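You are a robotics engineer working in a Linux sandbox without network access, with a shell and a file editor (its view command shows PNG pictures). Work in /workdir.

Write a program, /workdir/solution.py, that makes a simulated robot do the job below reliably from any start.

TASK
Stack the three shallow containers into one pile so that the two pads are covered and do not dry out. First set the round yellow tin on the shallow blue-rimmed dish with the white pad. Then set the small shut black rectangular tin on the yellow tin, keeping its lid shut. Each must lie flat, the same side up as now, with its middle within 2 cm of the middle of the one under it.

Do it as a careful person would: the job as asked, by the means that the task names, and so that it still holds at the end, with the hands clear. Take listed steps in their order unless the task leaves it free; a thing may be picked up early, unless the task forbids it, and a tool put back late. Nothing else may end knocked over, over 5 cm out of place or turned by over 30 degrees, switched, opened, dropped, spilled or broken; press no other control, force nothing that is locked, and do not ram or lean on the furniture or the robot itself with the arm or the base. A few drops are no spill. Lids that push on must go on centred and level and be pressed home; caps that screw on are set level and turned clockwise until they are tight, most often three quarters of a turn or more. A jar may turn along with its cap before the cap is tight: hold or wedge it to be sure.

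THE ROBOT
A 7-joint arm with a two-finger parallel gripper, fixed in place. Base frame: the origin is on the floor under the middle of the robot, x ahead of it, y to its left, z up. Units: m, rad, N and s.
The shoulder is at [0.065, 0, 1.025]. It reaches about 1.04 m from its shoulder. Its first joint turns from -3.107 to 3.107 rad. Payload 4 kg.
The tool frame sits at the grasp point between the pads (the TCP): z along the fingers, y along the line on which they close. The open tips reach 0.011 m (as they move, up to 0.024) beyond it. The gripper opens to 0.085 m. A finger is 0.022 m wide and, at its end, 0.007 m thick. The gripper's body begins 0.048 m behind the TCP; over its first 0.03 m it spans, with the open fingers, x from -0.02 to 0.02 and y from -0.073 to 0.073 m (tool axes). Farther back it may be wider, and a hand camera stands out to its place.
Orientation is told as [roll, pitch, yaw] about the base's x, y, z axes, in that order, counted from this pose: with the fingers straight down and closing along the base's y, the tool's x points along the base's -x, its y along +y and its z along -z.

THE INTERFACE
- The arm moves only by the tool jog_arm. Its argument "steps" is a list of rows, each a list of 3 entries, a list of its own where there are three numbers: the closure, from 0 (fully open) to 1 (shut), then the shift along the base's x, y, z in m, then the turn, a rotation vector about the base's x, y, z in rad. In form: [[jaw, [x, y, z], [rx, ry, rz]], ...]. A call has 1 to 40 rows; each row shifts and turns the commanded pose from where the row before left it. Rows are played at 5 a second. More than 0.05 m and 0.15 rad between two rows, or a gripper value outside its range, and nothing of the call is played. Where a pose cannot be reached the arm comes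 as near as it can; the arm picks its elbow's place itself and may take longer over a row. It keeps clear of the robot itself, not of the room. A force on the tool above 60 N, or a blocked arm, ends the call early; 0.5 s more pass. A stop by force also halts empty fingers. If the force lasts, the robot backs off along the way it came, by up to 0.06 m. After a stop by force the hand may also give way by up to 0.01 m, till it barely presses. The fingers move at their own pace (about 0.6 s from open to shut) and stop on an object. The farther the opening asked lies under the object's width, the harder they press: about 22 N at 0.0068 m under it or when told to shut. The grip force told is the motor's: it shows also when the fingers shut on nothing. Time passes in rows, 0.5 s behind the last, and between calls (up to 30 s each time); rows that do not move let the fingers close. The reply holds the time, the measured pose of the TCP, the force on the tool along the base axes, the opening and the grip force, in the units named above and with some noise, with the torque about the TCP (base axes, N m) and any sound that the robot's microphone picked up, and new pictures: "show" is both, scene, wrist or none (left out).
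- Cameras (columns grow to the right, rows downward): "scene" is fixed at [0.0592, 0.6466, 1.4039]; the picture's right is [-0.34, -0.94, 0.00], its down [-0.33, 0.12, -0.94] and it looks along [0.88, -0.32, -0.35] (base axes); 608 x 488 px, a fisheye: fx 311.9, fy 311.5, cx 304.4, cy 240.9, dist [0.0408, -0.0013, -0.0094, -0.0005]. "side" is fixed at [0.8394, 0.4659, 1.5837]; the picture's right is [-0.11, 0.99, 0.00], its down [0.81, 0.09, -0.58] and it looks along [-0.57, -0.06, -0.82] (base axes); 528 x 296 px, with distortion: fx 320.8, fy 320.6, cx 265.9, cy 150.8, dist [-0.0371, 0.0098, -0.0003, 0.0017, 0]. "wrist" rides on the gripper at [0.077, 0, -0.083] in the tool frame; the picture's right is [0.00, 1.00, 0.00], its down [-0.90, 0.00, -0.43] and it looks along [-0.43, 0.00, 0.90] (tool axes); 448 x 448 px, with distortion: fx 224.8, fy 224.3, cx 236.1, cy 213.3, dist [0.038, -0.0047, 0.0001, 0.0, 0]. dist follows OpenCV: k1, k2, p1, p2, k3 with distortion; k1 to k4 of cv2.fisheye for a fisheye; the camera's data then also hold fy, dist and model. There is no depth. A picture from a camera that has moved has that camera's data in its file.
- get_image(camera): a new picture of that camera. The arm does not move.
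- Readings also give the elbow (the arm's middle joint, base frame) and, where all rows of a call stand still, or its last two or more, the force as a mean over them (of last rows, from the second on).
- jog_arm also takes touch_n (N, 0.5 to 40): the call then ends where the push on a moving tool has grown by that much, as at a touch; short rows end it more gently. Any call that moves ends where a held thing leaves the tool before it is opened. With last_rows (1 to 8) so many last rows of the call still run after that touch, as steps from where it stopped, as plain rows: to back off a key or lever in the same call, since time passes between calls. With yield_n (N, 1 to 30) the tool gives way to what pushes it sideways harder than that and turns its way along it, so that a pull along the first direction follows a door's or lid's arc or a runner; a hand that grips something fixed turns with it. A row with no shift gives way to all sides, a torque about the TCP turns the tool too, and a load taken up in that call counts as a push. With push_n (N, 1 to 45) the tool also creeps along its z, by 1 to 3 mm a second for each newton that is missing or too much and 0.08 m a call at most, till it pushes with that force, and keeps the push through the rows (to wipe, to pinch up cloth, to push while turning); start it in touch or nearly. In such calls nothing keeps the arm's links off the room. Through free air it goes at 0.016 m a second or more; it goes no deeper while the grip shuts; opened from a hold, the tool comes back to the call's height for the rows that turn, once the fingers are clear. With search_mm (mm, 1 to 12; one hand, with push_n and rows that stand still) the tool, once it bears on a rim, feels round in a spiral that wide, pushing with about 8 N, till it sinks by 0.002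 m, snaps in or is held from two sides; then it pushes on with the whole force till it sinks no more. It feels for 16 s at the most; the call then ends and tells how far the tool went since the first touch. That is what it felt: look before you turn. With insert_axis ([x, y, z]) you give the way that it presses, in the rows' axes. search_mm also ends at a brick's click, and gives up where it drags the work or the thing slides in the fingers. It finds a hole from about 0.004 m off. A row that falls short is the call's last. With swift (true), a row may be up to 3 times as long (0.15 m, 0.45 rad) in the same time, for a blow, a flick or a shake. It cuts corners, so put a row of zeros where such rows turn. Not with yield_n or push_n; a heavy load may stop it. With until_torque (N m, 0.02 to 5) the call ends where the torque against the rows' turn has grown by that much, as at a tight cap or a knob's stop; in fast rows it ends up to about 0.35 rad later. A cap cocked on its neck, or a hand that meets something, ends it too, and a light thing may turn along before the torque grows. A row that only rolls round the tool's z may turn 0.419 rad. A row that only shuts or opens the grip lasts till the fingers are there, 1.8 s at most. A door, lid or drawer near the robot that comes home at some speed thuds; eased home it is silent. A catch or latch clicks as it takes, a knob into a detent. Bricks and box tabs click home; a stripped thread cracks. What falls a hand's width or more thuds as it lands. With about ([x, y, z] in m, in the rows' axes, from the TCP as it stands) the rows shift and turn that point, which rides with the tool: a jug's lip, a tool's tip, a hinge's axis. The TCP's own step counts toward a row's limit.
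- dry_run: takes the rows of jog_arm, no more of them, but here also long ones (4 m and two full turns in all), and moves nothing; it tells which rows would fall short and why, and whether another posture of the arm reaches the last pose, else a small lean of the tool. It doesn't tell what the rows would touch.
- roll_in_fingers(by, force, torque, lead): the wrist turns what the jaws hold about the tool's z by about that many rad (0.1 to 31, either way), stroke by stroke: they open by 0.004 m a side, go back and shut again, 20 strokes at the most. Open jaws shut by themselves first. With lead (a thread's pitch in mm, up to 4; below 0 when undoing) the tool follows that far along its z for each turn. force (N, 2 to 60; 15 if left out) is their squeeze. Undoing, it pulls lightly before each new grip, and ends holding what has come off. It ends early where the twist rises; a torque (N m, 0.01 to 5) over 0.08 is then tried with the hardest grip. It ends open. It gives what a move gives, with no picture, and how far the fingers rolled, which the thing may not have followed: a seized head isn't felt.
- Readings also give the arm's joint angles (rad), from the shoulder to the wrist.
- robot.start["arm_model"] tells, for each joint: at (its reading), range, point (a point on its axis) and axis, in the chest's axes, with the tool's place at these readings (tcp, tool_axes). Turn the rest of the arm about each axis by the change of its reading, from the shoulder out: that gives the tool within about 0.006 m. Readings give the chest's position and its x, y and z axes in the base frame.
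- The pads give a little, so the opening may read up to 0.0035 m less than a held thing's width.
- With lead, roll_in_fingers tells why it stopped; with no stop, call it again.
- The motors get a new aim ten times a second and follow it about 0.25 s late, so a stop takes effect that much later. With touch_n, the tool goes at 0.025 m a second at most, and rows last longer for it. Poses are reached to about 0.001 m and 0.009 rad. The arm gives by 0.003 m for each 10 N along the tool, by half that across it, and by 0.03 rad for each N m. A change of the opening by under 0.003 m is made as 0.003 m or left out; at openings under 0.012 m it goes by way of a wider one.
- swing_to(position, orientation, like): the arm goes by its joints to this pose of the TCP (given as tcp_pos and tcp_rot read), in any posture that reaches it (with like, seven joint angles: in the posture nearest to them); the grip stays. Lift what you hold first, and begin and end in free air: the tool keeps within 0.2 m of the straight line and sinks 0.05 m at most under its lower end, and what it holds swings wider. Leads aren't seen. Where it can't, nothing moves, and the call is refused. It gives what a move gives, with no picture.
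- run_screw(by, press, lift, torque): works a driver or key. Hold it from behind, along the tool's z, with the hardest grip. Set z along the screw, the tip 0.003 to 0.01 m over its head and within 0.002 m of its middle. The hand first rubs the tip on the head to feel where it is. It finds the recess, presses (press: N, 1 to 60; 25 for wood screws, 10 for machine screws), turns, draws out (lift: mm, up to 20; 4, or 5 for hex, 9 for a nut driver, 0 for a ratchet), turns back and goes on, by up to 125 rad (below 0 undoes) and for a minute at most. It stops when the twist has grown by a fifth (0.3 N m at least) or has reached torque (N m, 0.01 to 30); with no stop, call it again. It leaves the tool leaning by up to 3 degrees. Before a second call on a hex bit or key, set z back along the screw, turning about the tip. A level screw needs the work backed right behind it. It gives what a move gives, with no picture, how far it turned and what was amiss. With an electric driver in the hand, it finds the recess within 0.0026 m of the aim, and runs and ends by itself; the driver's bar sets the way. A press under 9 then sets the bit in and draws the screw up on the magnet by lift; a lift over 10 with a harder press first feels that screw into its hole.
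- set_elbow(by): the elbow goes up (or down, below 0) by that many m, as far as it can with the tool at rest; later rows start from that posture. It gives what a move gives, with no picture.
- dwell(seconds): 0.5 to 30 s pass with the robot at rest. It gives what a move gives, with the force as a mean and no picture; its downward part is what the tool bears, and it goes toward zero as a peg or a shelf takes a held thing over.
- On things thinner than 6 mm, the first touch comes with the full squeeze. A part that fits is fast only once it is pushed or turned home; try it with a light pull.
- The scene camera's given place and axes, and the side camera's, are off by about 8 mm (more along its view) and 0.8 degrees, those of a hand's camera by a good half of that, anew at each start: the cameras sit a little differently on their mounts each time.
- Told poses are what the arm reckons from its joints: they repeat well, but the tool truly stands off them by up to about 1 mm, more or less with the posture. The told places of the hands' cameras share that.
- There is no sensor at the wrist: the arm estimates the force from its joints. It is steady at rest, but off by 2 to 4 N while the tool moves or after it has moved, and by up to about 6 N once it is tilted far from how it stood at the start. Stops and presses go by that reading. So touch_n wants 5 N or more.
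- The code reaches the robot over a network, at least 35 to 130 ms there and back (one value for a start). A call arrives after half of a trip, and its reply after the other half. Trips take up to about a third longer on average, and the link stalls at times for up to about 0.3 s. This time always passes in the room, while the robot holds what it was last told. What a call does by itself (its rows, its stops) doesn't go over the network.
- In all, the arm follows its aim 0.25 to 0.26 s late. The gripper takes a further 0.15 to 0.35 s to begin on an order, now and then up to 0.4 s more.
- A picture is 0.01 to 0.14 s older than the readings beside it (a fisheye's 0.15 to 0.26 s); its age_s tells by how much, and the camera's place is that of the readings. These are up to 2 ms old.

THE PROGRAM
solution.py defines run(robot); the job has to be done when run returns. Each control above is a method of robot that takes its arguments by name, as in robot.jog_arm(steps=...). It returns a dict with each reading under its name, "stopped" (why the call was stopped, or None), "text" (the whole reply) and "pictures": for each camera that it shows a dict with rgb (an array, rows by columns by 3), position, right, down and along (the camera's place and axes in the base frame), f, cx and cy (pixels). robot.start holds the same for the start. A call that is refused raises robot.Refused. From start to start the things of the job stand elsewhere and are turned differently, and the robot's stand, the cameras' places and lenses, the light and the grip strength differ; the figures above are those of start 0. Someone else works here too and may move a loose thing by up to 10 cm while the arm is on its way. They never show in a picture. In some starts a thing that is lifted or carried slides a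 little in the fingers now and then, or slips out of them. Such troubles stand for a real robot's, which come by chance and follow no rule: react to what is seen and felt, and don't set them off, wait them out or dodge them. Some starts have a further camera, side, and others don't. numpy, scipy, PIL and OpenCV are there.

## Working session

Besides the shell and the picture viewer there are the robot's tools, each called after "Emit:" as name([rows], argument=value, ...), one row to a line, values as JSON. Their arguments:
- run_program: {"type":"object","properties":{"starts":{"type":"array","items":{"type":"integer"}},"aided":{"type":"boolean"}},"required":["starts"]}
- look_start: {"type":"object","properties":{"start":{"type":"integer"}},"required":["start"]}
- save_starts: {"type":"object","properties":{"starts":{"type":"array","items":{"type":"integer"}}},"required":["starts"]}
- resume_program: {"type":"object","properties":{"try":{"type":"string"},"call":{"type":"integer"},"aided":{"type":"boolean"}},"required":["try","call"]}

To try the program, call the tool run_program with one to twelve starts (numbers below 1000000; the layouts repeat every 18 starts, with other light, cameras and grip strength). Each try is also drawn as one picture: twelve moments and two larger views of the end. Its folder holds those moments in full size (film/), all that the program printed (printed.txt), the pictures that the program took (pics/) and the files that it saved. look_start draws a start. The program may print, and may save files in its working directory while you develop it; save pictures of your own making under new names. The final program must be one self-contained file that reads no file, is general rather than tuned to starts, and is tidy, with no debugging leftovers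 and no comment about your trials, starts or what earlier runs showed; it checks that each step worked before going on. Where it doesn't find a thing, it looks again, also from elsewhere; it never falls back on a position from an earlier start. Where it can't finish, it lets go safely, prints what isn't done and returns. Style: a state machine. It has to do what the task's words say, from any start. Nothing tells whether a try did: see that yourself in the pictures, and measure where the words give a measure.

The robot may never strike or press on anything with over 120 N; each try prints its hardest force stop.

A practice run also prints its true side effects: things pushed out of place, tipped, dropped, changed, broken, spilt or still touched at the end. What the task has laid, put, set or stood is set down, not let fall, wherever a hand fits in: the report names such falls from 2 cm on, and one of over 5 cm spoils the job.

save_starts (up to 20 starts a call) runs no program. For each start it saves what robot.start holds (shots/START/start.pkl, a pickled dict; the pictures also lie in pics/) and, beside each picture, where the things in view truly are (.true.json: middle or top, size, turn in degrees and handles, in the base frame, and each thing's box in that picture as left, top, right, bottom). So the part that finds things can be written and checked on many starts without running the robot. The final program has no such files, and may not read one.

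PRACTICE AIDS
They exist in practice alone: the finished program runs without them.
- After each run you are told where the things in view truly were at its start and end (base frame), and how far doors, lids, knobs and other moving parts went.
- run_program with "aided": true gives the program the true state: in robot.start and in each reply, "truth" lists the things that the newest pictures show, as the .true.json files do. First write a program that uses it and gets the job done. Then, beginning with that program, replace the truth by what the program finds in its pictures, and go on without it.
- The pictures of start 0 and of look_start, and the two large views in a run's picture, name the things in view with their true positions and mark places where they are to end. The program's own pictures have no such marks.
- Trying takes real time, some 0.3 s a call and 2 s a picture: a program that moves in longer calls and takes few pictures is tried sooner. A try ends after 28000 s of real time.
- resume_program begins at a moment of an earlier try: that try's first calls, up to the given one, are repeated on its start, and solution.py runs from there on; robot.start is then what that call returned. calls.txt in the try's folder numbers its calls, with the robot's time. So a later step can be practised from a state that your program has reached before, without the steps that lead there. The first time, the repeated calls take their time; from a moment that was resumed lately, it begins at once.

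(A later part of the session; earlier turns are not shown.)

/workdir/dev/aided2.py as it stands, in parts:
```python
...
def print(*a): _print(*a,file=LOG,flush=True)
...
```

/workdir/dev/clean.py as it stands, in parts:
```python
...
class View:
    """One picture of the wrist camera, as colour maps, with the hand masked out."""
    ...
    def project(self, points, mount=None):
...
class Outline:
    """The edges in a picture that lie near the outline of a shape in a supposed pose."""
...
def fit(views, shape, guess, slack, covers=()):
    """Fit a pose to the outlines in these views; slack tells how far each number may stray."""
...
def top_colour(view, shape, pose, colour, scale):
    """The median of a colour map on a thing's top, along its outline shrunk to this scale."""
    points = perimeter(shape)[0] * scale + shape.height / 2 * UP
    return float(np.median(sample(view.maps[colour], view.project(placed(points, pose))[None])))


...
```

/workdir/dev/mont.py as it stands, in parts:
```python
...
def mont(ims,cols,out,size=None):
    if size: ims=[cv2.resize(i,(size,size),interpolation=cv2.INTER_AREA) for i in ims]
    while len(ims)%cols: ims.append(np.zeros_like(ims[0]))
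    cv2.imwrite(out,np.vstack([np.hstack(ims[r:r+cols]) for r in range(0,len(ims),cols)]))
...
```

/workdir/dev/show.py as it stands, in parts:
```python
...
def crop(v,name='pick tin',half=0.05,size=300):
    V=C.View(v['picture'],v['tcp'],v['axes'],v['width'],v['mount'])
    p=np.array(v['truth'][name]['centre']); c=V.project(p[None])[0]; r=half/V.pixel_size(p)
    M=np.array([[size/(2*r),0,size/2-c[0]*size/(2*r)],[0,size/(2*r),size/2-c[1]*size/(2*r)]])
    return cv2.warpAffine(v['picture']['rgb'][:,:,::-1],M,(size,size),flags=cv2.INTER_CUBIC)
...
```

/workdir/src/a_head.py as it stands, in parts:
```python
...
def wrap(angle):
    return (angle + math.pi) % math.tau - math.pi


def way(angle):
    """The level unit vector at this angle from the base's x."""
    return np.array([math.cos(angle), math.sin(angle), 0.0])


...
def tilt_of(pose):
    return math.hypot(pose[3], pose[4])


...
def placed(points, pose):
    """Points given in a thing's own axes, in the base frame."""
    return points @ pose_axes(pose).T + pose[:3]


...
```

```bash
cd /workdir && grep -h "measure" runs/007_*/trace.txt | cut -c1-170; echo; n=$(grep -n -m1 "fell short" runs/007_start8/trace.txt | cut -d: -f1); sed -n "$((n-22)),$((n+8))p" runs/007_start8/trace.txt | grep -v cand | cut -c1-220; grep -h DROP runs/007_start8/trace.txt
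```

```text
   measure yellow tin True [0.5056 0.3788 0.8620 13 -0 0] tilt 13 truth [0.505, 0.379, 0.863] tilt 13 yaw 134.0 cpu 1.1
   measure yellow tin False [0.4661 0.4340 0.8563 0 0 -72] tilt 0 truth [0.456, 0.432, 0.862] tilt 13 yaw 68.0 cpu 1.3
   measure yellow tin False [0.4446 0.4341 0.8760 0 0 0] tilt 0 truth [0.456, 0.432, 0.862] tilt 13 yaw 68.0 cpu 1.2
   measure yellow tin False [0.4557 0.4347 0.8605 0 0 0] tilt 0 truth [0.456, 0.432, 0.862] tilt 13 yaw 68.0 cpu 1.3
   measure yellow tin False [0.4511 0.4365 0.8741 0 0 0] tilt 0 truth [0.456, 0.432, 0.862] tilt 13 yaw 68.0 cpu 1.2
   measure yellow tin True [0.4563 0.4330 0.8619 1 -11 0] tilt 11 truth [0.456, 0.432, 0.862] tilt 13 yaw 68.0 cpu 1.0
   measure black tin True [0.4985 0.3849 0.8593 25 -9 163] tilt 26 truth [0.498, 0.385, 0.86] tilt 23 yaw 163.0 cpu 2.0
   measure black tin True [0.5099 0.3786 0.8602 18 -1 87] tilt 18 truth [0.509, 0.379, 0.86] tilt 17 yaw 87.0 cpu 2.0
   measure black tin True [0.5139 0.3856 0.8655 29 -5 123] tilt 30 truth [0.514, 0.386, 0.867] tilt 29 yaw -54.0 cpu 1.8
   measure black tin False [0.6879 0.3532 0.8550 0 0 168] tilt 0 truth [0.678, 0.366, 0.861] tilt 17 yaw 154.0 cpu 2.2
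   measure black tin False [0.6889 0.3693 0.8483 0 0 71] tilt 0 truth [0.678, 0.366, 0.861] tilt 17 yaw 154.0 cpu 2.2
   measure black tin False [0.6756 0.3659 0.8690 0 0 160] tilt 0 truth [0.678, 0.366, 0.861] tilt 17 yaw 154.0 cpu 2.2
   measure black tin False [0.4678 0.2813 0.8517 0 0 136] tilt 0 truth [0.678, 0.366, 0.861] tilt 17 yaw 154.0 cpu 1.9
   measure black tin True [0.4572 0.3665 0.8634 18 -45 111] tilt 49 truth [0.46, 0.367, 0.865] tilt 55 yaw -70.0 cpu 2.4
   measure black tin True [0.4568 0.3667 0.8628 18 -48 110] tilt 52 truth [0.46, 0.367, 0.865] tilt 55 yaw -70.0 cpu 2.3
   measure black tin True [0.4357 0.4134 0.8557 -3 1 92] tilt 3 truth [0.438, 0.414, 0.854] tilt 0 yaw -89.0 cpu 2.0
   measure black tin True [0.4945 0.3463 0.8638 30 -4 87] tilt 30 truth [0.496, 0.346, 0.865] tilt 32 yaw -92.0 cpu 2.3
   measure yellow tin True [0.4437 0.3629 0.8624 12 3 0] tilt 12 truth [0.444, 0.364, 0.863] tilt 13 yaw -101.0 cpu 1.2
   measure yellow tin False [0.4433 0.3862 0.8562 0 0 -16] tilt 0 truth [0.46, 0.376, 0.863] tilt 13 yaw -126.0 cpu 1.5
   measure yellow tin False [0.4607 0.3746 0.8598 0 0 0] tilt 0 truth [0.46, 0.376, 0.863] tilt 13 yaw -126.0 cpu 1.4
   measure yellow tin False [0.4631 0.3645 0.8753 0 0 0] tilt 0 truth [0.46, 0.376, 0.863] tilt 13 yaw -126.0 cpu 1.6
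   measure yellow tin True [0.4587 0.3743 0.8636 11 8 0] tilt 13 truth [0.46, 0.376, 0.863] tilt 13 yaw -126.0 cpu 0.9
   measure yellow tin True [0.3650 0.4224 0.8624 1 -12 0] tilt 12 truth [0.366, 0.423, 0.863] tilt 13 yaw -178.0 cpu 1.1
   measure black tin True [0.3653 0.4142 0.8601 -3 -13 -10] tilt 13 truth [0.366, 0.415, 0.861] tilt 16 yaw 169.0 cpu 1.7
   measure black tin True [0.3588 0.4108 0.8540 -3 -0 22] tilt 3 truth [0.359, 0.411, 0.854] tilt 0 yaw -158.0 cpu 2.0
   measure black tin True [0.3681 0.4053 0.8570 -2 3 124] tilt 4 truth [0.368, 0.407, 0.854] tilt 0 yaw 123.0 cpu 1.8
   measure black tin False [0.3681 0.4053 0.8570 -2 3 124] tilt 4 truth [0.368, 0.407, 0.854] tilt 0 yaw 123.0 cpu 2.3
   measure black tin False [0.3590 0.4079 0.8691 0 0 122] tilt 0 truth [0.368, 0.407, 0.854] tilt 0 yaw 123.0 cpu 2.2
   measure black tin False [0.3693 0.4019 0.8728 0 0 123] tilt 0 truth [0.368, 0.407, 0.854] tilt 0 yaw 123.0 cpu 2.0
   measure black tin False [0.3744 0.3967 0.8673 0 0 124] tilt 0 truth [0.368, 0.407, 0.854] tilt 0 yaw 123.0 cpu 1.9
   measure black tin True [0.3679 0.4050 0.8555 4 0 123] tilt 4 truth [0.368, 0.407, 0.854] tilt 0 yaw 123.0 cpu 2.1
   measure black tin True [0.3789 0.3832 0.8542 -1 -2 113] tilt 3 truth [0.379, 0.384, 0.854] tilt 0 yaw 114.0 cpu 1.7
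   measure black tin True [0.3762 0.4058 0.8657 4 -31 4] tilt 32 truth [0.377, 0.406, 0.865] tilt 33 yaw -176.0 cpu 1.6
   measure yellow tin True [0.5192 0.3043 0.8641 17 3 0] tilt 17 truth [0.518, 0.304, 0.865] tilt 17 yaw -17.0 cpu 1.3
   measure yellow tin False [0.4472 0.3485 0.8562 0 0 -73] tilt 0 truth [0.442, 0.358, 0.862] tilt 12 yaw -92.0 cpu 1.4
   measure yellow tin False [0.4347 0.3633 0.8700 0 0 0] tilt 0 truth [0.442, 0.358, 0.862] tilt 12 yaw -92.0 cpu 1.3
   measure yellow tin False [0.4429 0.3616 0.8556 0 0 0] tilt 0 truth [0.442, 0.358, 0.862] tilt 12 yaw -92.0 cpu 1.3
   measure yellow tin False [0.4429 0.3635 0.8572 0 0 0] tilt 0 truth [0.442, 0.358, 0.862] tilt 12 yaw -92.0 cpu 1.3
   measure yellow tin False [0.4426 0.3604 0.8606 0 0 0] tilt 0 truth [0.442, 0.358, 0.862] tilt 12 yaw -92.0 cpu 1.3
   measure yellow tin True [0.4421 0.3592 0.8619 -0 -10 0] tilt 10 truth [0.442, 0.358, 0.862] tilt 12 yaw -92.0 cpu 1.0
   measure yellow tin False [0.4537 0.3729 0.8562 0 0 17] tilt 0 truth [0.451, 0.377, 0.862] tilt 12 yaw -73.0 cpu 1.2
   measure yellow tin False [0.4400 0.3831 0.8754 0 0 0] tilt 0 truth [0.451, 0.377, 0.862] tilt 12 yaw -73.0 cpu 1.2
   measure yellow tin False [0.4505 0.3809 0.8611 0 0 0] tilt 0 truth [0.451, 0.377, 0.862] tilt 12 yaw -73.0 cpu 1.2
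   measure yellow tin True [0.4508 0.3780 0.8640 -5 -11 0] tilt 13 truth [0.451, 0.377, 0.862] tilt 12 yaw -73.0 cpu 0.9
   measure black tin False [0.4790 0.3699 0.8667 0 0 145] tilt 0 truth [0.468, 0.375, 0.866] tilt 35 yaw -36.0 cpu 2.3
   measure black tin False [0.4663 0.3769 0.8465 0 0 69] tilt 0 truth [0.468, 0.375, 0.866] tilt 35 yaw -36.0 cpu 2.3
   measure black tin False [0.4676 0.3734 0.8639 0 0 61] tilt 0 truth [0.468, 0.375, 0.866] tilt 35 yaw -36.0 cpu 2.2
   measure yellow tin True [0.4164 0.3402 0.8620 11 4 0] tilt 12 truth [0.415, 0.339, 0.863] tilt 13 yaw -20.0 cpu 1.2
!! Trouble stopped in row 5: the held thing left the tool; the commanded pose is now the measured one
   measure yellow tin False [0.4169 0.3378 0.8562 0 0 -0] tilt 0 truth [0.416, 0.34, 0.863] tilt 13 yaw -17.0 cpu 1.5
   measure yellow tin True [0.4169 0.3408 0.8625 11 5 0] tilt 12 truth [0.416, 0.34, 0.863] tilt 13 yaw -17.0 cpu 1.2
   measure yellow tin True [0.3701 0.3556 0.8634 14 -8 0] tilt 16 truth [0.37, 0.355, 0.863] tilt 15 yaw -81.0 cpu 1.4
   measure black tin True [0.3587 0.3955 0.8634 6 -45 99] tilt 46 truth [0.359, 0.394, 0.864] tilt 51 yaw -82.0 cpu 2.4
   measure black tin True [0.3740 0.3846 0.8600 9 -24 119] tilt 25 truth [0.375, 0.384, 0.861] tilt 27 yaw -61.0 cpu 2.1
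   measure black tin False [0.4292 0.3392 0.8552 0 0 117] tilt 0 truth [0.428, 0.344, 0.86] tilt 15 yaw -86.0 cpu 1.8
   measure black tin False [0.4253 0.3516 0.8607 0 0 92] tilt 0 truth [0.428, 0.344, 0.86] tilt 15 yaw -86.0 cpu 1.9
   measure black tin False [0.4278 0.3465 0.8748 0 0 94] tilt 0 truth [0.428, 0.344, 0.86] tilt 15 yaw -86.0 cpu 2.0

    332.5 tcp [0.4667 -0.1075 1.1327] h -15 l 25 w 0.0853 gf 0.1 F [1.3, 0.7, 1.2] q [1.2, -0.3, 1.1, 1.8, 0.4, 1.1, -0.4]  
   view 85
    337.4 tcp [-0.0070 0.4102 1.1329] h 100 l 25 w 0.0853 gf 0.0 F [1.2, 0.8, -0.5] q [1.6, -0.1, -0.1, 1.7, -0.0, 1.0, 0.0]  
   view 86
    339.9 tcp [0.0660 0.5849 1.0418] h 90 l 25 w 0.0853 gf 0.0 F [-0.4, 2.3, 0.4] q [1.6, 0.4, 0.1, 1.5, -0.1, 0.8, 0.1]  
   view 87
    342.8 tcp [0.3575 0.5072 1.0428] h 60 l 25 w 0.0853 gf 0.1 F [0.2, 2.6, -0.9] q [1.2, 0.4, 0.2, 1.5, -0.1, 0.8, 0.1]  
   view 88
    345.6 tcp [0.5720 0.2924 1.0428] h 30 l 25 w 0.0853 gf 0.1 F [2.4, 2.2, 1.7] q [0.8, 0.4, 0.4, 1.5, -0.2, 0.8, 0.2]  
   view 89
    348.4 tcp [0.6504 0.0008 1.0432] h -0 l 25 w 0.0853 gf 0.1 F [1.8, 0.7, 1.0] q [0.4, 0.4, 0.6, 1.5, -0.4, 0.9, 0.3]  
   view 90
    350.7 tcp [0.4439 0.0672 1.0123] h 10 l 25 w 0.0853 gf 0.1 F [1.2, -0.4, 0.7] q [0.7, -0.1, 0.5, 2.1, 0.1, 0.6, -0.1]  
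   view 91
    353.7 tcp [0.2669 0.0779 0.9705] h 29 l 25 w 0.0853 gf 0.0 F [2.3, 1.2, 0.2] q [0.3, -0.4, 0.1, 2.5, -0.1, 0.6, 0.4]  ['out of reach, approached as fa']
!! Trouble the arm fell short of its aim
== 353.7 do_recover load=black tin base=yellow tin
== 353.7 do_assess load=black tin base=yellow tin
    354.6 tcp [0.2656 0.0780 0.9706] h 30 l 25 w 0.0853 gf 0.0 F [1.5, 1.1, 0.2] q [0.2, -0.4, 0.1, 2.5, -0.2, 0.7, 0.5]  ['out of reach, approached as fa']
!! Trouble the arm fell short of its aim
== 354.6 do_recover load=black tin base=yellow tin
== 354.6 do_assess load=black tin base=yellow tin
    355.5 tcp [0.2640 0.0778 0.9704] h 30 l 25 w 0.0853 gf 0.1 F [1.1, 0.4, 0.4] q [0.1, -0.4, 0.0, 2.5, -0.3, 0.7, 0.6]  ['out of reach, approached as fa']
!! Trouble the arm fell short of its aim
DROP y m aim 65 -> r 60 z 13 tilt 13
DROP y m aim 58 -> r 55 z 13 tilt 15
DROP b m aim 45 -> r 44 z 14 tilt 51
DROP b m aim 27 -> r 50 z 11 tilt 27
DROP b m aim 34 -> r 23 z 27 tilt 0
```

```bash
cd /workdir && for s in 7 10; do n=$(grep -n "DROP" runs/007_start$s/trace.txt | tail -1 | cut -d: -f1); sed -n "$((n-1)),$((n+34))p" runs/007_start$s/trace.txt | grep -v "tcp\|cand y\|cand blue\|spot y\|spot blue" | cut -c1-220; done
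```

```text
   view 92
DROP b m aim 51 -> r 48 z 16 tilt 35
== 338.0 do_assess load=black tin base=yellow tin
   view 93
     cand black tin 
   spot black tin False [0.4790 0.3699 0.8667 0 0 145] truth [0.468, 0.375, 0.866] tilt 35 yaw -36.0
   view 94
     cand black tin [0.4332 0.2732 0.8594 0 0 135] v1.00 s0.48 [0.4039 0.2518 0.8378 0 0 133] v0.81 s0.41
   spot black tin False [0.4790 0.3699 0.8667 0 0 145] truth [0.468, 0.375, 0.866] tilt 35 yaw -36.0
   view 95
     cand black tin [0.3586 0.3432 0.8385 0 0 135] v1.00 s0.50
   spot black tin False [0.4790 0.3699 0.8667 0 0 145] truth [0.468, 0.375, 0.866] tilt 35 yaw -36.0
     cand black tin 
     cand black tin 
     cand black tin 
   measure black tin False [0.4790 0.3699 0.8667 0 0 145] tilt 0 truth [0.468, 0.375, 0.866] tilt 35 yaw -36.0 cpu 2.3
   view 96
     cand black tin [0.4663 0.3769 0.8465 0 0 69] v1.00 s0.58
   view 97
   view 44
DROP b s aim 43 -> r 58 z 11 tilt 17
== 164.6 do_assess load=black tin base=yellow tin
   view 45
     cand black tin [0.6754 0.3659 0.8646 0 0 161] v1.00 s0.62
   spot black tin False [0.6879 0.3532 0.8550 0 0 168] truth [0.678, 0.366, 0.861] tilt 17 yaw 154.0
   view 46
     cand black tin [0.6870 0.3762 0.8317 0 0 59] v1.00 s0.44
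   spot black tin False [0.6879 0.3532 0.8550 0 0 168] truth [0.678, 0.366, 0.861] tilt 17 yaw 154.0
   view 47
     cand black tin [0.6691 0.3646 0.8553 0 0 66] v1.00 s0.44
   spot black tin False [0.6879 0.3532 0.8550 0 0 168] truth [0.678, 0.366, 0.861] tilt 17 yaw 154.0
     cand black tin [0.6754 0.3659 0.8646 0 0 161] v1.00 s0.62
     cand black tin [0.6870 0.3762 0.8317 0 0 59] v1.00 s0.44
     cand black tin [0.6691 0.3646 0.8553 0 0 66] v1.00 s0.44
   measure black tin False [0.6879 0.3532 0.8550 0 0 168] tilt 0 truth [0.678, 0.366, 0.861] tilt 17 yaw 154.0 cpu 2.2
   view 48
     cand black tin [-0.0322 0.7910 0.8582 0 0 42] v1.00 s0.50
   view 49
```

```bash
cd /workdir && grep -n -B12 -m1 "measure yellow tin False" runs/007_start7/trace.txt | grep -v "tcp\|black\|blue" | cut -c1-180; grep -B14 -m1 "measure black tin False" runs/007_start5/trace.txt | grep "view"; grep -B24 -m1 "measure black tin False" runs/007_start8/trace.txt | grep "view"; grep -B24 -m1 "measure black tin False" runs/007_start5/trace.txt | grep "view"; grep -B24 -m1 "measure yellow tin False" runs/007_start7/trace.txt | grep "view"
```

```text
170-   view 29
173-     cand yellow tin [0.4816 0.3532 0.8935 0 0 0] v1.00 s0.83 [0.4418 0.3587 0.8634 0 0 0] v1.00 s0.81
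174-   spot yellow tin False [0.4472 0.3485 0.8562 0 0 -73] truth [0.442, 0.358, 0.862] tilt 12 yaw -92.0
177-     cand yellow tin [0.4858 0.3405 0.8943 0 0 0] v1.00 s0.83 [0.4408 0.3583 0.8663 0 0 0] v0.83 s0.78
178-     cand yellow tin [0.4982 0.3352 0.8942 0 0 0] v1.00 s0.85 [0.4411 0.3581 0.8654 0 0 0] v0.77 s0.70
179-     cand yellow tin [0.4816 0.3532 0.8935 0 0 0] v1.00 s0.83 [0.4418 0.3587 0.8634 0 0 0] v1.00 s0.81
180:   measure yellow tin False [0.4472 0.3485 0.8562 0 0 -73] tilt 0 truth [0.442, 0.358, 0.862] tilt 12 yaw -92.0 cpu 1.4
   view 110
   view 74
   view 75
   view 109
   view 110
   view 28
   view 29
```

```bash
cd /workdir && python3 - <<'E'
import sys,pickle,cv2,numpy as np
sys.path.insert(0,'dev'); from show import crop; from mont import mont
ims=[]
for run,ks,name in (('007_start7',[27,28,29],'oil pad tin'),('007_start7',[93,94,95],'pick tin'),('007_start10',[45,46,47],'pick tin'),('007_start8',[73,74,75],'pick tin'),('007_start5',[108,109,110],'pick tin')):
    L=pickle.load(open('runs/'+run+'/log.pkl','rb'))['views']
    for k in ks:
        im=crop(L[k],name,0.1 if name[0]=='o' else 0.06,250); cv2.putText(im,f'{run[9:]}:{k}',(5,20),0,0.7,(0,255,0),2); ims.append(im)
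mont(ims,6,'pics/m.png')
E
```

```text
(no output)
```

View /workdir/pics/m.png

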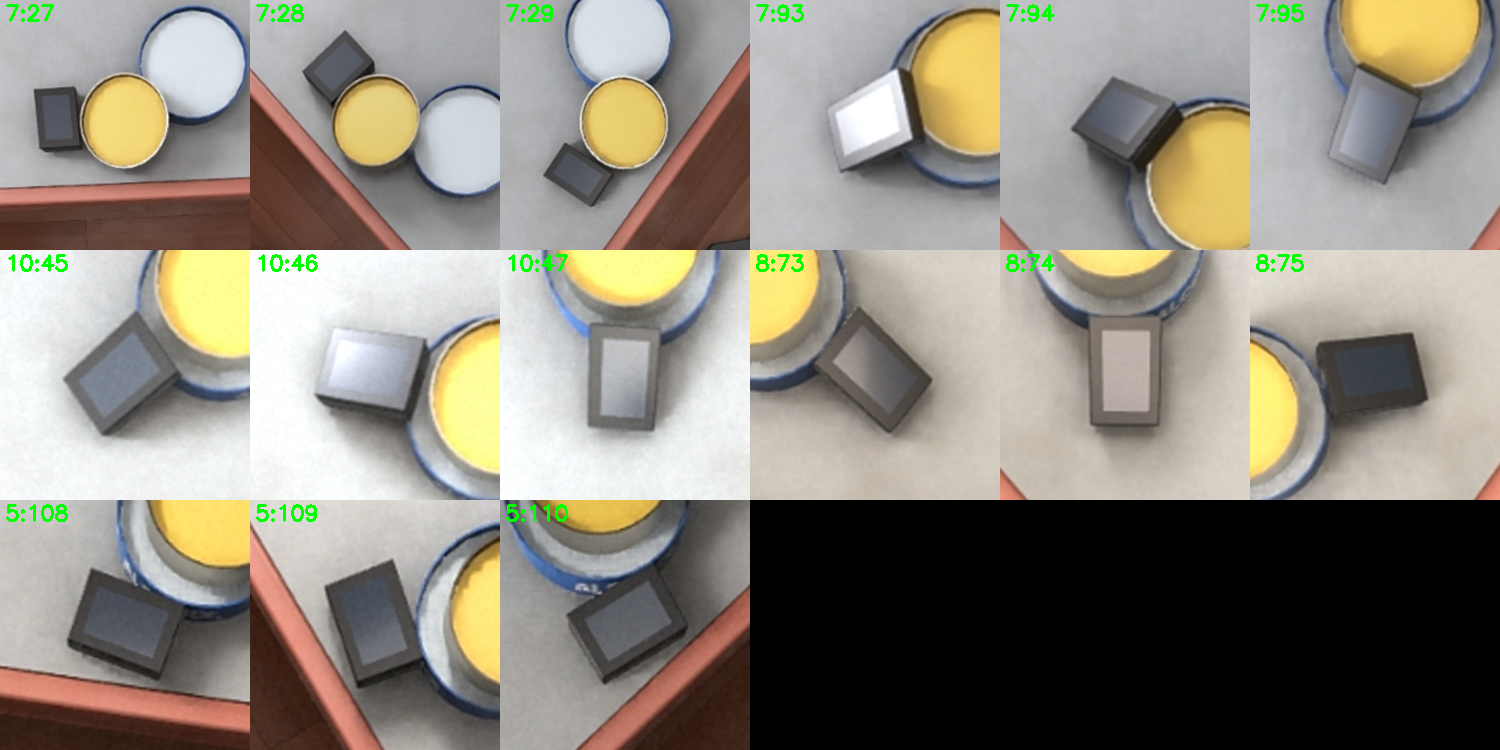

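```bash
cd /workdir && cat > dev/mset.py <<'E'
import sys,pickle,re,glob,numpy as np,math
sys.path.insert(0,'/workdir/dev')
def groups(pattern):
    out=[]
    for run in sorted(glob.glob(pattern)):
        L=pickle.load(open(run+'/log.pkl','rb'))['views']; seen=[]; last=None
        for line in open(run+'/trace.txt'):
            m=re.match(r'\s+view (\d+)',line)
            if m: seen.append(int(m[1]))
            m=re.match(r'\s+measure (\w+)',line)
            if m:
                name={'black':'pick tin','yellow':'oil pad tin'}.get(m[1])
                if not name: continue
                ks=seen[-3:]; t=L[ks[-1]]['truth'][name]
                if np.hypot(*(L[ks[0]]['tcp'][:2]-t['centre'][:2]))>0.17: continue
                out.append((run[5:],ks,name,[L[k] for k in ks]))
    return out
if __name__=='__main__':
    G=groups('runs/007_*'); pickle.dump(G,open('dev/mset.pkl','wb')); print(len(G))
E
python3 dev/mset.py
cat > dev/t2.py <<'E'
import sys,pickle,numpy as np,math,cv2
sys.path.insert(0,'dev'); import clean as C
G=pickle.load(open('dev/mset.pkl','rb'))
def V(v,mode):
    w=C.View(v['picture'],v['tcp'],v['axes'],v['width'],v['mount'])
    w.maps['dark']={'red':-w.rgb[...,0],'max':-w.rgb.max(axis=2),'mean':-w.rgb.mean(axis=2)}[mode]; return w
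for run,ks,name,vs in G:
    if name!='pick tin': continue
    t=vs[-1]['truth'][name]; d=np.array(vs[-1]['truth']['alcohol pad dish']['centre'])
    yaw=math.radians(t['yaw']); rad=math.atan2(t['centre'][1]-d[1],t['centre'][0]-d[0])
    k=min(range(4),key=lambda k:abs(C.wrap(yaw+k*math.pi/2-rad-math.pi/2)))
    tv=math.radians(t['tilt'])*C.way(yaw+k*math.pi/2)
    p=np.array([*t['centre'],*tv[:2],yaw]); line=f"{run[4:]} {ks[0]} t{t['tilt']:2.0f}"
    for mode in ('red','max','mean'):
        W=[V(v,mode) for v in vs]
        s=C.fit(W,C.BLACK,p,[.02,.02,.01,.3,.3,.3])
        per=[C.fit([w],C.BLACK,s.pose,[0]*6).support for w in W]
        line+=' | %s e%.0f t%2.0f '%(mode,1000*np.linalg.norm(s.pose[:3]-p[:3]),math.degrees(C.tilt_of(s.pose)))+' '.join('%3.0f'%(100*x) for x in per)
    print(line,'lid',' '.join('%.0f'%(100*(C.top_colour(w,C.BLACK,s.pose,'blue',.4)-C.top_colour(w,C.BLACK,s.pose,'blue',.88))) for w in W))
E
python3 dev/t2.py
```

```text
55
start0 77 t23 | red e1 t26  77  81  90 | max e1 t26  81  88  92 | mean e1 t26  77  83  90 lid 9 10 9
start0 85 t17 | red e1 t17  92  40  81 | max e1 t17  92  40  83 | mean e1 t17  90  35  83 lid 8 3 10
start0 112 t29 | red e2 t27  81  96  85 | max e2 t25  79 100  71 | mean e2 t25  81  98  71 lid 9 13 5
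start10 45 t17 | red e3 t20  67  35  48 | max e3 t20  69  33  50 | mean e3 t20  65  31  48 lid 7 3 3
start10 51 t17 | red e3 t19  62  44  48 | max e3 t20  62  38  52 | mean e2 t19  67  44  50 lid 7 4 3
start10 57 t17 | red e2 t19  58  62  46 | max e2 t20  58  58  50 | mean e2 t19  62  60  46 lid 7 5 3
start14 55 t55 | red e4 t52  77  69  69 | max e4 t51  81  69  73 | mean e4 t52  81  77  71 lid 17 17 16
start14 60 t55 | red e4 t52  77  71  67 | max e4 t51  81  75  71 | mean e4 t52  81  79  71 lid 16 16 16
start14 85 t 0 | red e3 t 3  79  75  56 | max e3 t 4  79  75  56 | mean e3 t 3  83  75  56 lid 7 6 5
start14 93 t32 | red e2 t31  62  88  79 | max e2 t31  62  88  79 | mean e2 t33  67  85  79 lid 14 18 10
start5 81 t16 | red e1 t13  85  96  73 | max e1 t13  85  94  75 | mean e1 t13  88  96  73 lid 13 16 6
start5 89 t 0 | red e0 t 2  85 100  71 | max e1 t 2  88 100  71 | mean e0 t 1  88  98  73 lid 10 11 6
start5 103 t 0 | red e3 t 1  65  96  46 | max e3 t 1  60 100  48 | mean e3 t 1  58  98  52 lid 5 10 5
start5 108 t 0 | red e3 t 3  62  75  56 | max e3 t 2  60  79  60 | mean e3 t 2  60  75  54 lid 8 9 6
start5 112 t 0 | red e3 t 3  56  75  54 | max e3 t 2  48  79  50 | mean e3 t 3  58  75  56 lid 8 6 6
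start5 116 t 0 | red e3 t 0  58  77  52 | max e3 t 0  52  90  56 | mean e3 t 0  52  85  54 lid 7 8 5
start5 120 t 0 | red e3 t 2  62  75  50 | max e3 t 0  52  88  62 | mean e3 t 2  62  75  52 lid 8 10 5
start5 123 t 0 | red e2 t 4  75  75  58 | max e3 t 3  58  88  46 | mean e3 t 4  71  75  56 lid 10 12 5
start5 131 t 0 | red e1 t 3  69  71  75 | max e1 t 2  69  71  75 | mean e1 t 3  67  69  69 lid 12 10 11
start5 140 t33 | red e1 t33  85  83  92 | max e1 t32  85  83  92 | mean e1 t33  85  85  90 lid 21 21 25
start7 93 t35 | red e4 t33  40  58  31 | max e3 t34  38  52  31 | mean e4 t33  42  56  31 lid 0 4 5
start7 97 t35 | red e4 t33  35  60  29 | max e4 t33  35  58  25 | mean e4 t33  35  62  29 lid 1 2 5
start7 102 t35 | red e4 t34  35  65  23 | max e4 t33  33  62  23 | mean e4 t34  35  65  23 lid -1 2 4
start8 54 t51 | red e2 t46  73  69  90 | max e2 t46  73  71  88 | mean e2 t46  75  67  92 lid 16 10 15
start8 62 t27 | red e2 t26  98  90  98 | max e1 t26 100  92 100 | mean e2 t26 100  92 100 lid 18 16 17
start8 73 t15 | red e2 t15  60  29  69 | max e1 t16  67  25  69 | mean e1 t14  65  12  69 lid 5 2 13
start8 77 t15 | red e2 t15  58  33  71 | max e2 t15  60  33  71 | mean e2 t15  62  35  71 lid 6 2 14
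start8 81 t15 | red e3 t18  50  46  73 | max e3 t17  54  48  73 | mean e3 t17  56  46  73 lid 5 2 14
```

```bash
cd /workdir && cat > dev/t3.py <<'E'
import sys,pickle,numpy as np,math,cv2
sys.path.insert(0,'dev'); import clean as C; from mont import mont
G=pickle.load(open('dev/mset.pkl','rb'))
def V(v): return C.View(v['picture'],v['tcp'],v['axes'],v['width'],v['mount'])
def true_pose(vs):
    t=vs[-1]['truth']['pick tin']; d=np.array(vs[-1]['truth']['alcohol pad dish']['centre'])
    yaw=math.radians(t['yaw']); rad=math.atan2(t['centre'][1]-d[1],t['centre'][0]-d[0])
    k=min(range(4),key=lambda k:abs(C.wrap(yaw+k*math.pi/2-rad-math.pi/2)))
    tv=math.radians(t['tilt'])*C.way(yaw+k*math.pi/2)
    return np.array([*t['centre'],*tv[:2],yaw])
def draw(w,pose,S=6,R=35):
    c=np.round(w.project(pose[:3])).astype(int); im=w.picture['rgb'][:,:,::-1]
    M=np.array([[S,0,(R-c[0])*S],[0,S,(R-c[1])*S]],float); o=cv2.warpAffine(im,M,(2*R*S,2*R*S),flags=cv2.INTER_CUBIC)
    O=C.Outline(w,C.BLACK,pose,0.002,w.clear); f=lambda p:tuple(np.round((p+R-c)*S).astype(int).tolist())
    for p,e,ok in zip(w.project(C.placed(O.points,pose)),O.edges,O.found):
        cv2.circle(o,f(p),2,(0,255,0) if ok else (0,0,255),-1)
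        if ok: cv2.circle(o,f(e),2,(255,0,255),-1)
    return o
if __name__=='__main__':
  ims=[]
  for run,ks,name,vs in G:
    if f'{run[9:]}:{ks[0]}' not in sys.argv: continue
    W=[V(v) for v in vs]; s=C.fit(W,C.BLACK,true_pose(vs),[.02,.02,.01,.3,.3,.3])
    ims+=[draw(w,s.pose) for w in W]
  mont(ims,3,'pics/m.png')
E
python3 dev/t3.py 5:108 10:45 14:85
```

```text
(no output)
```

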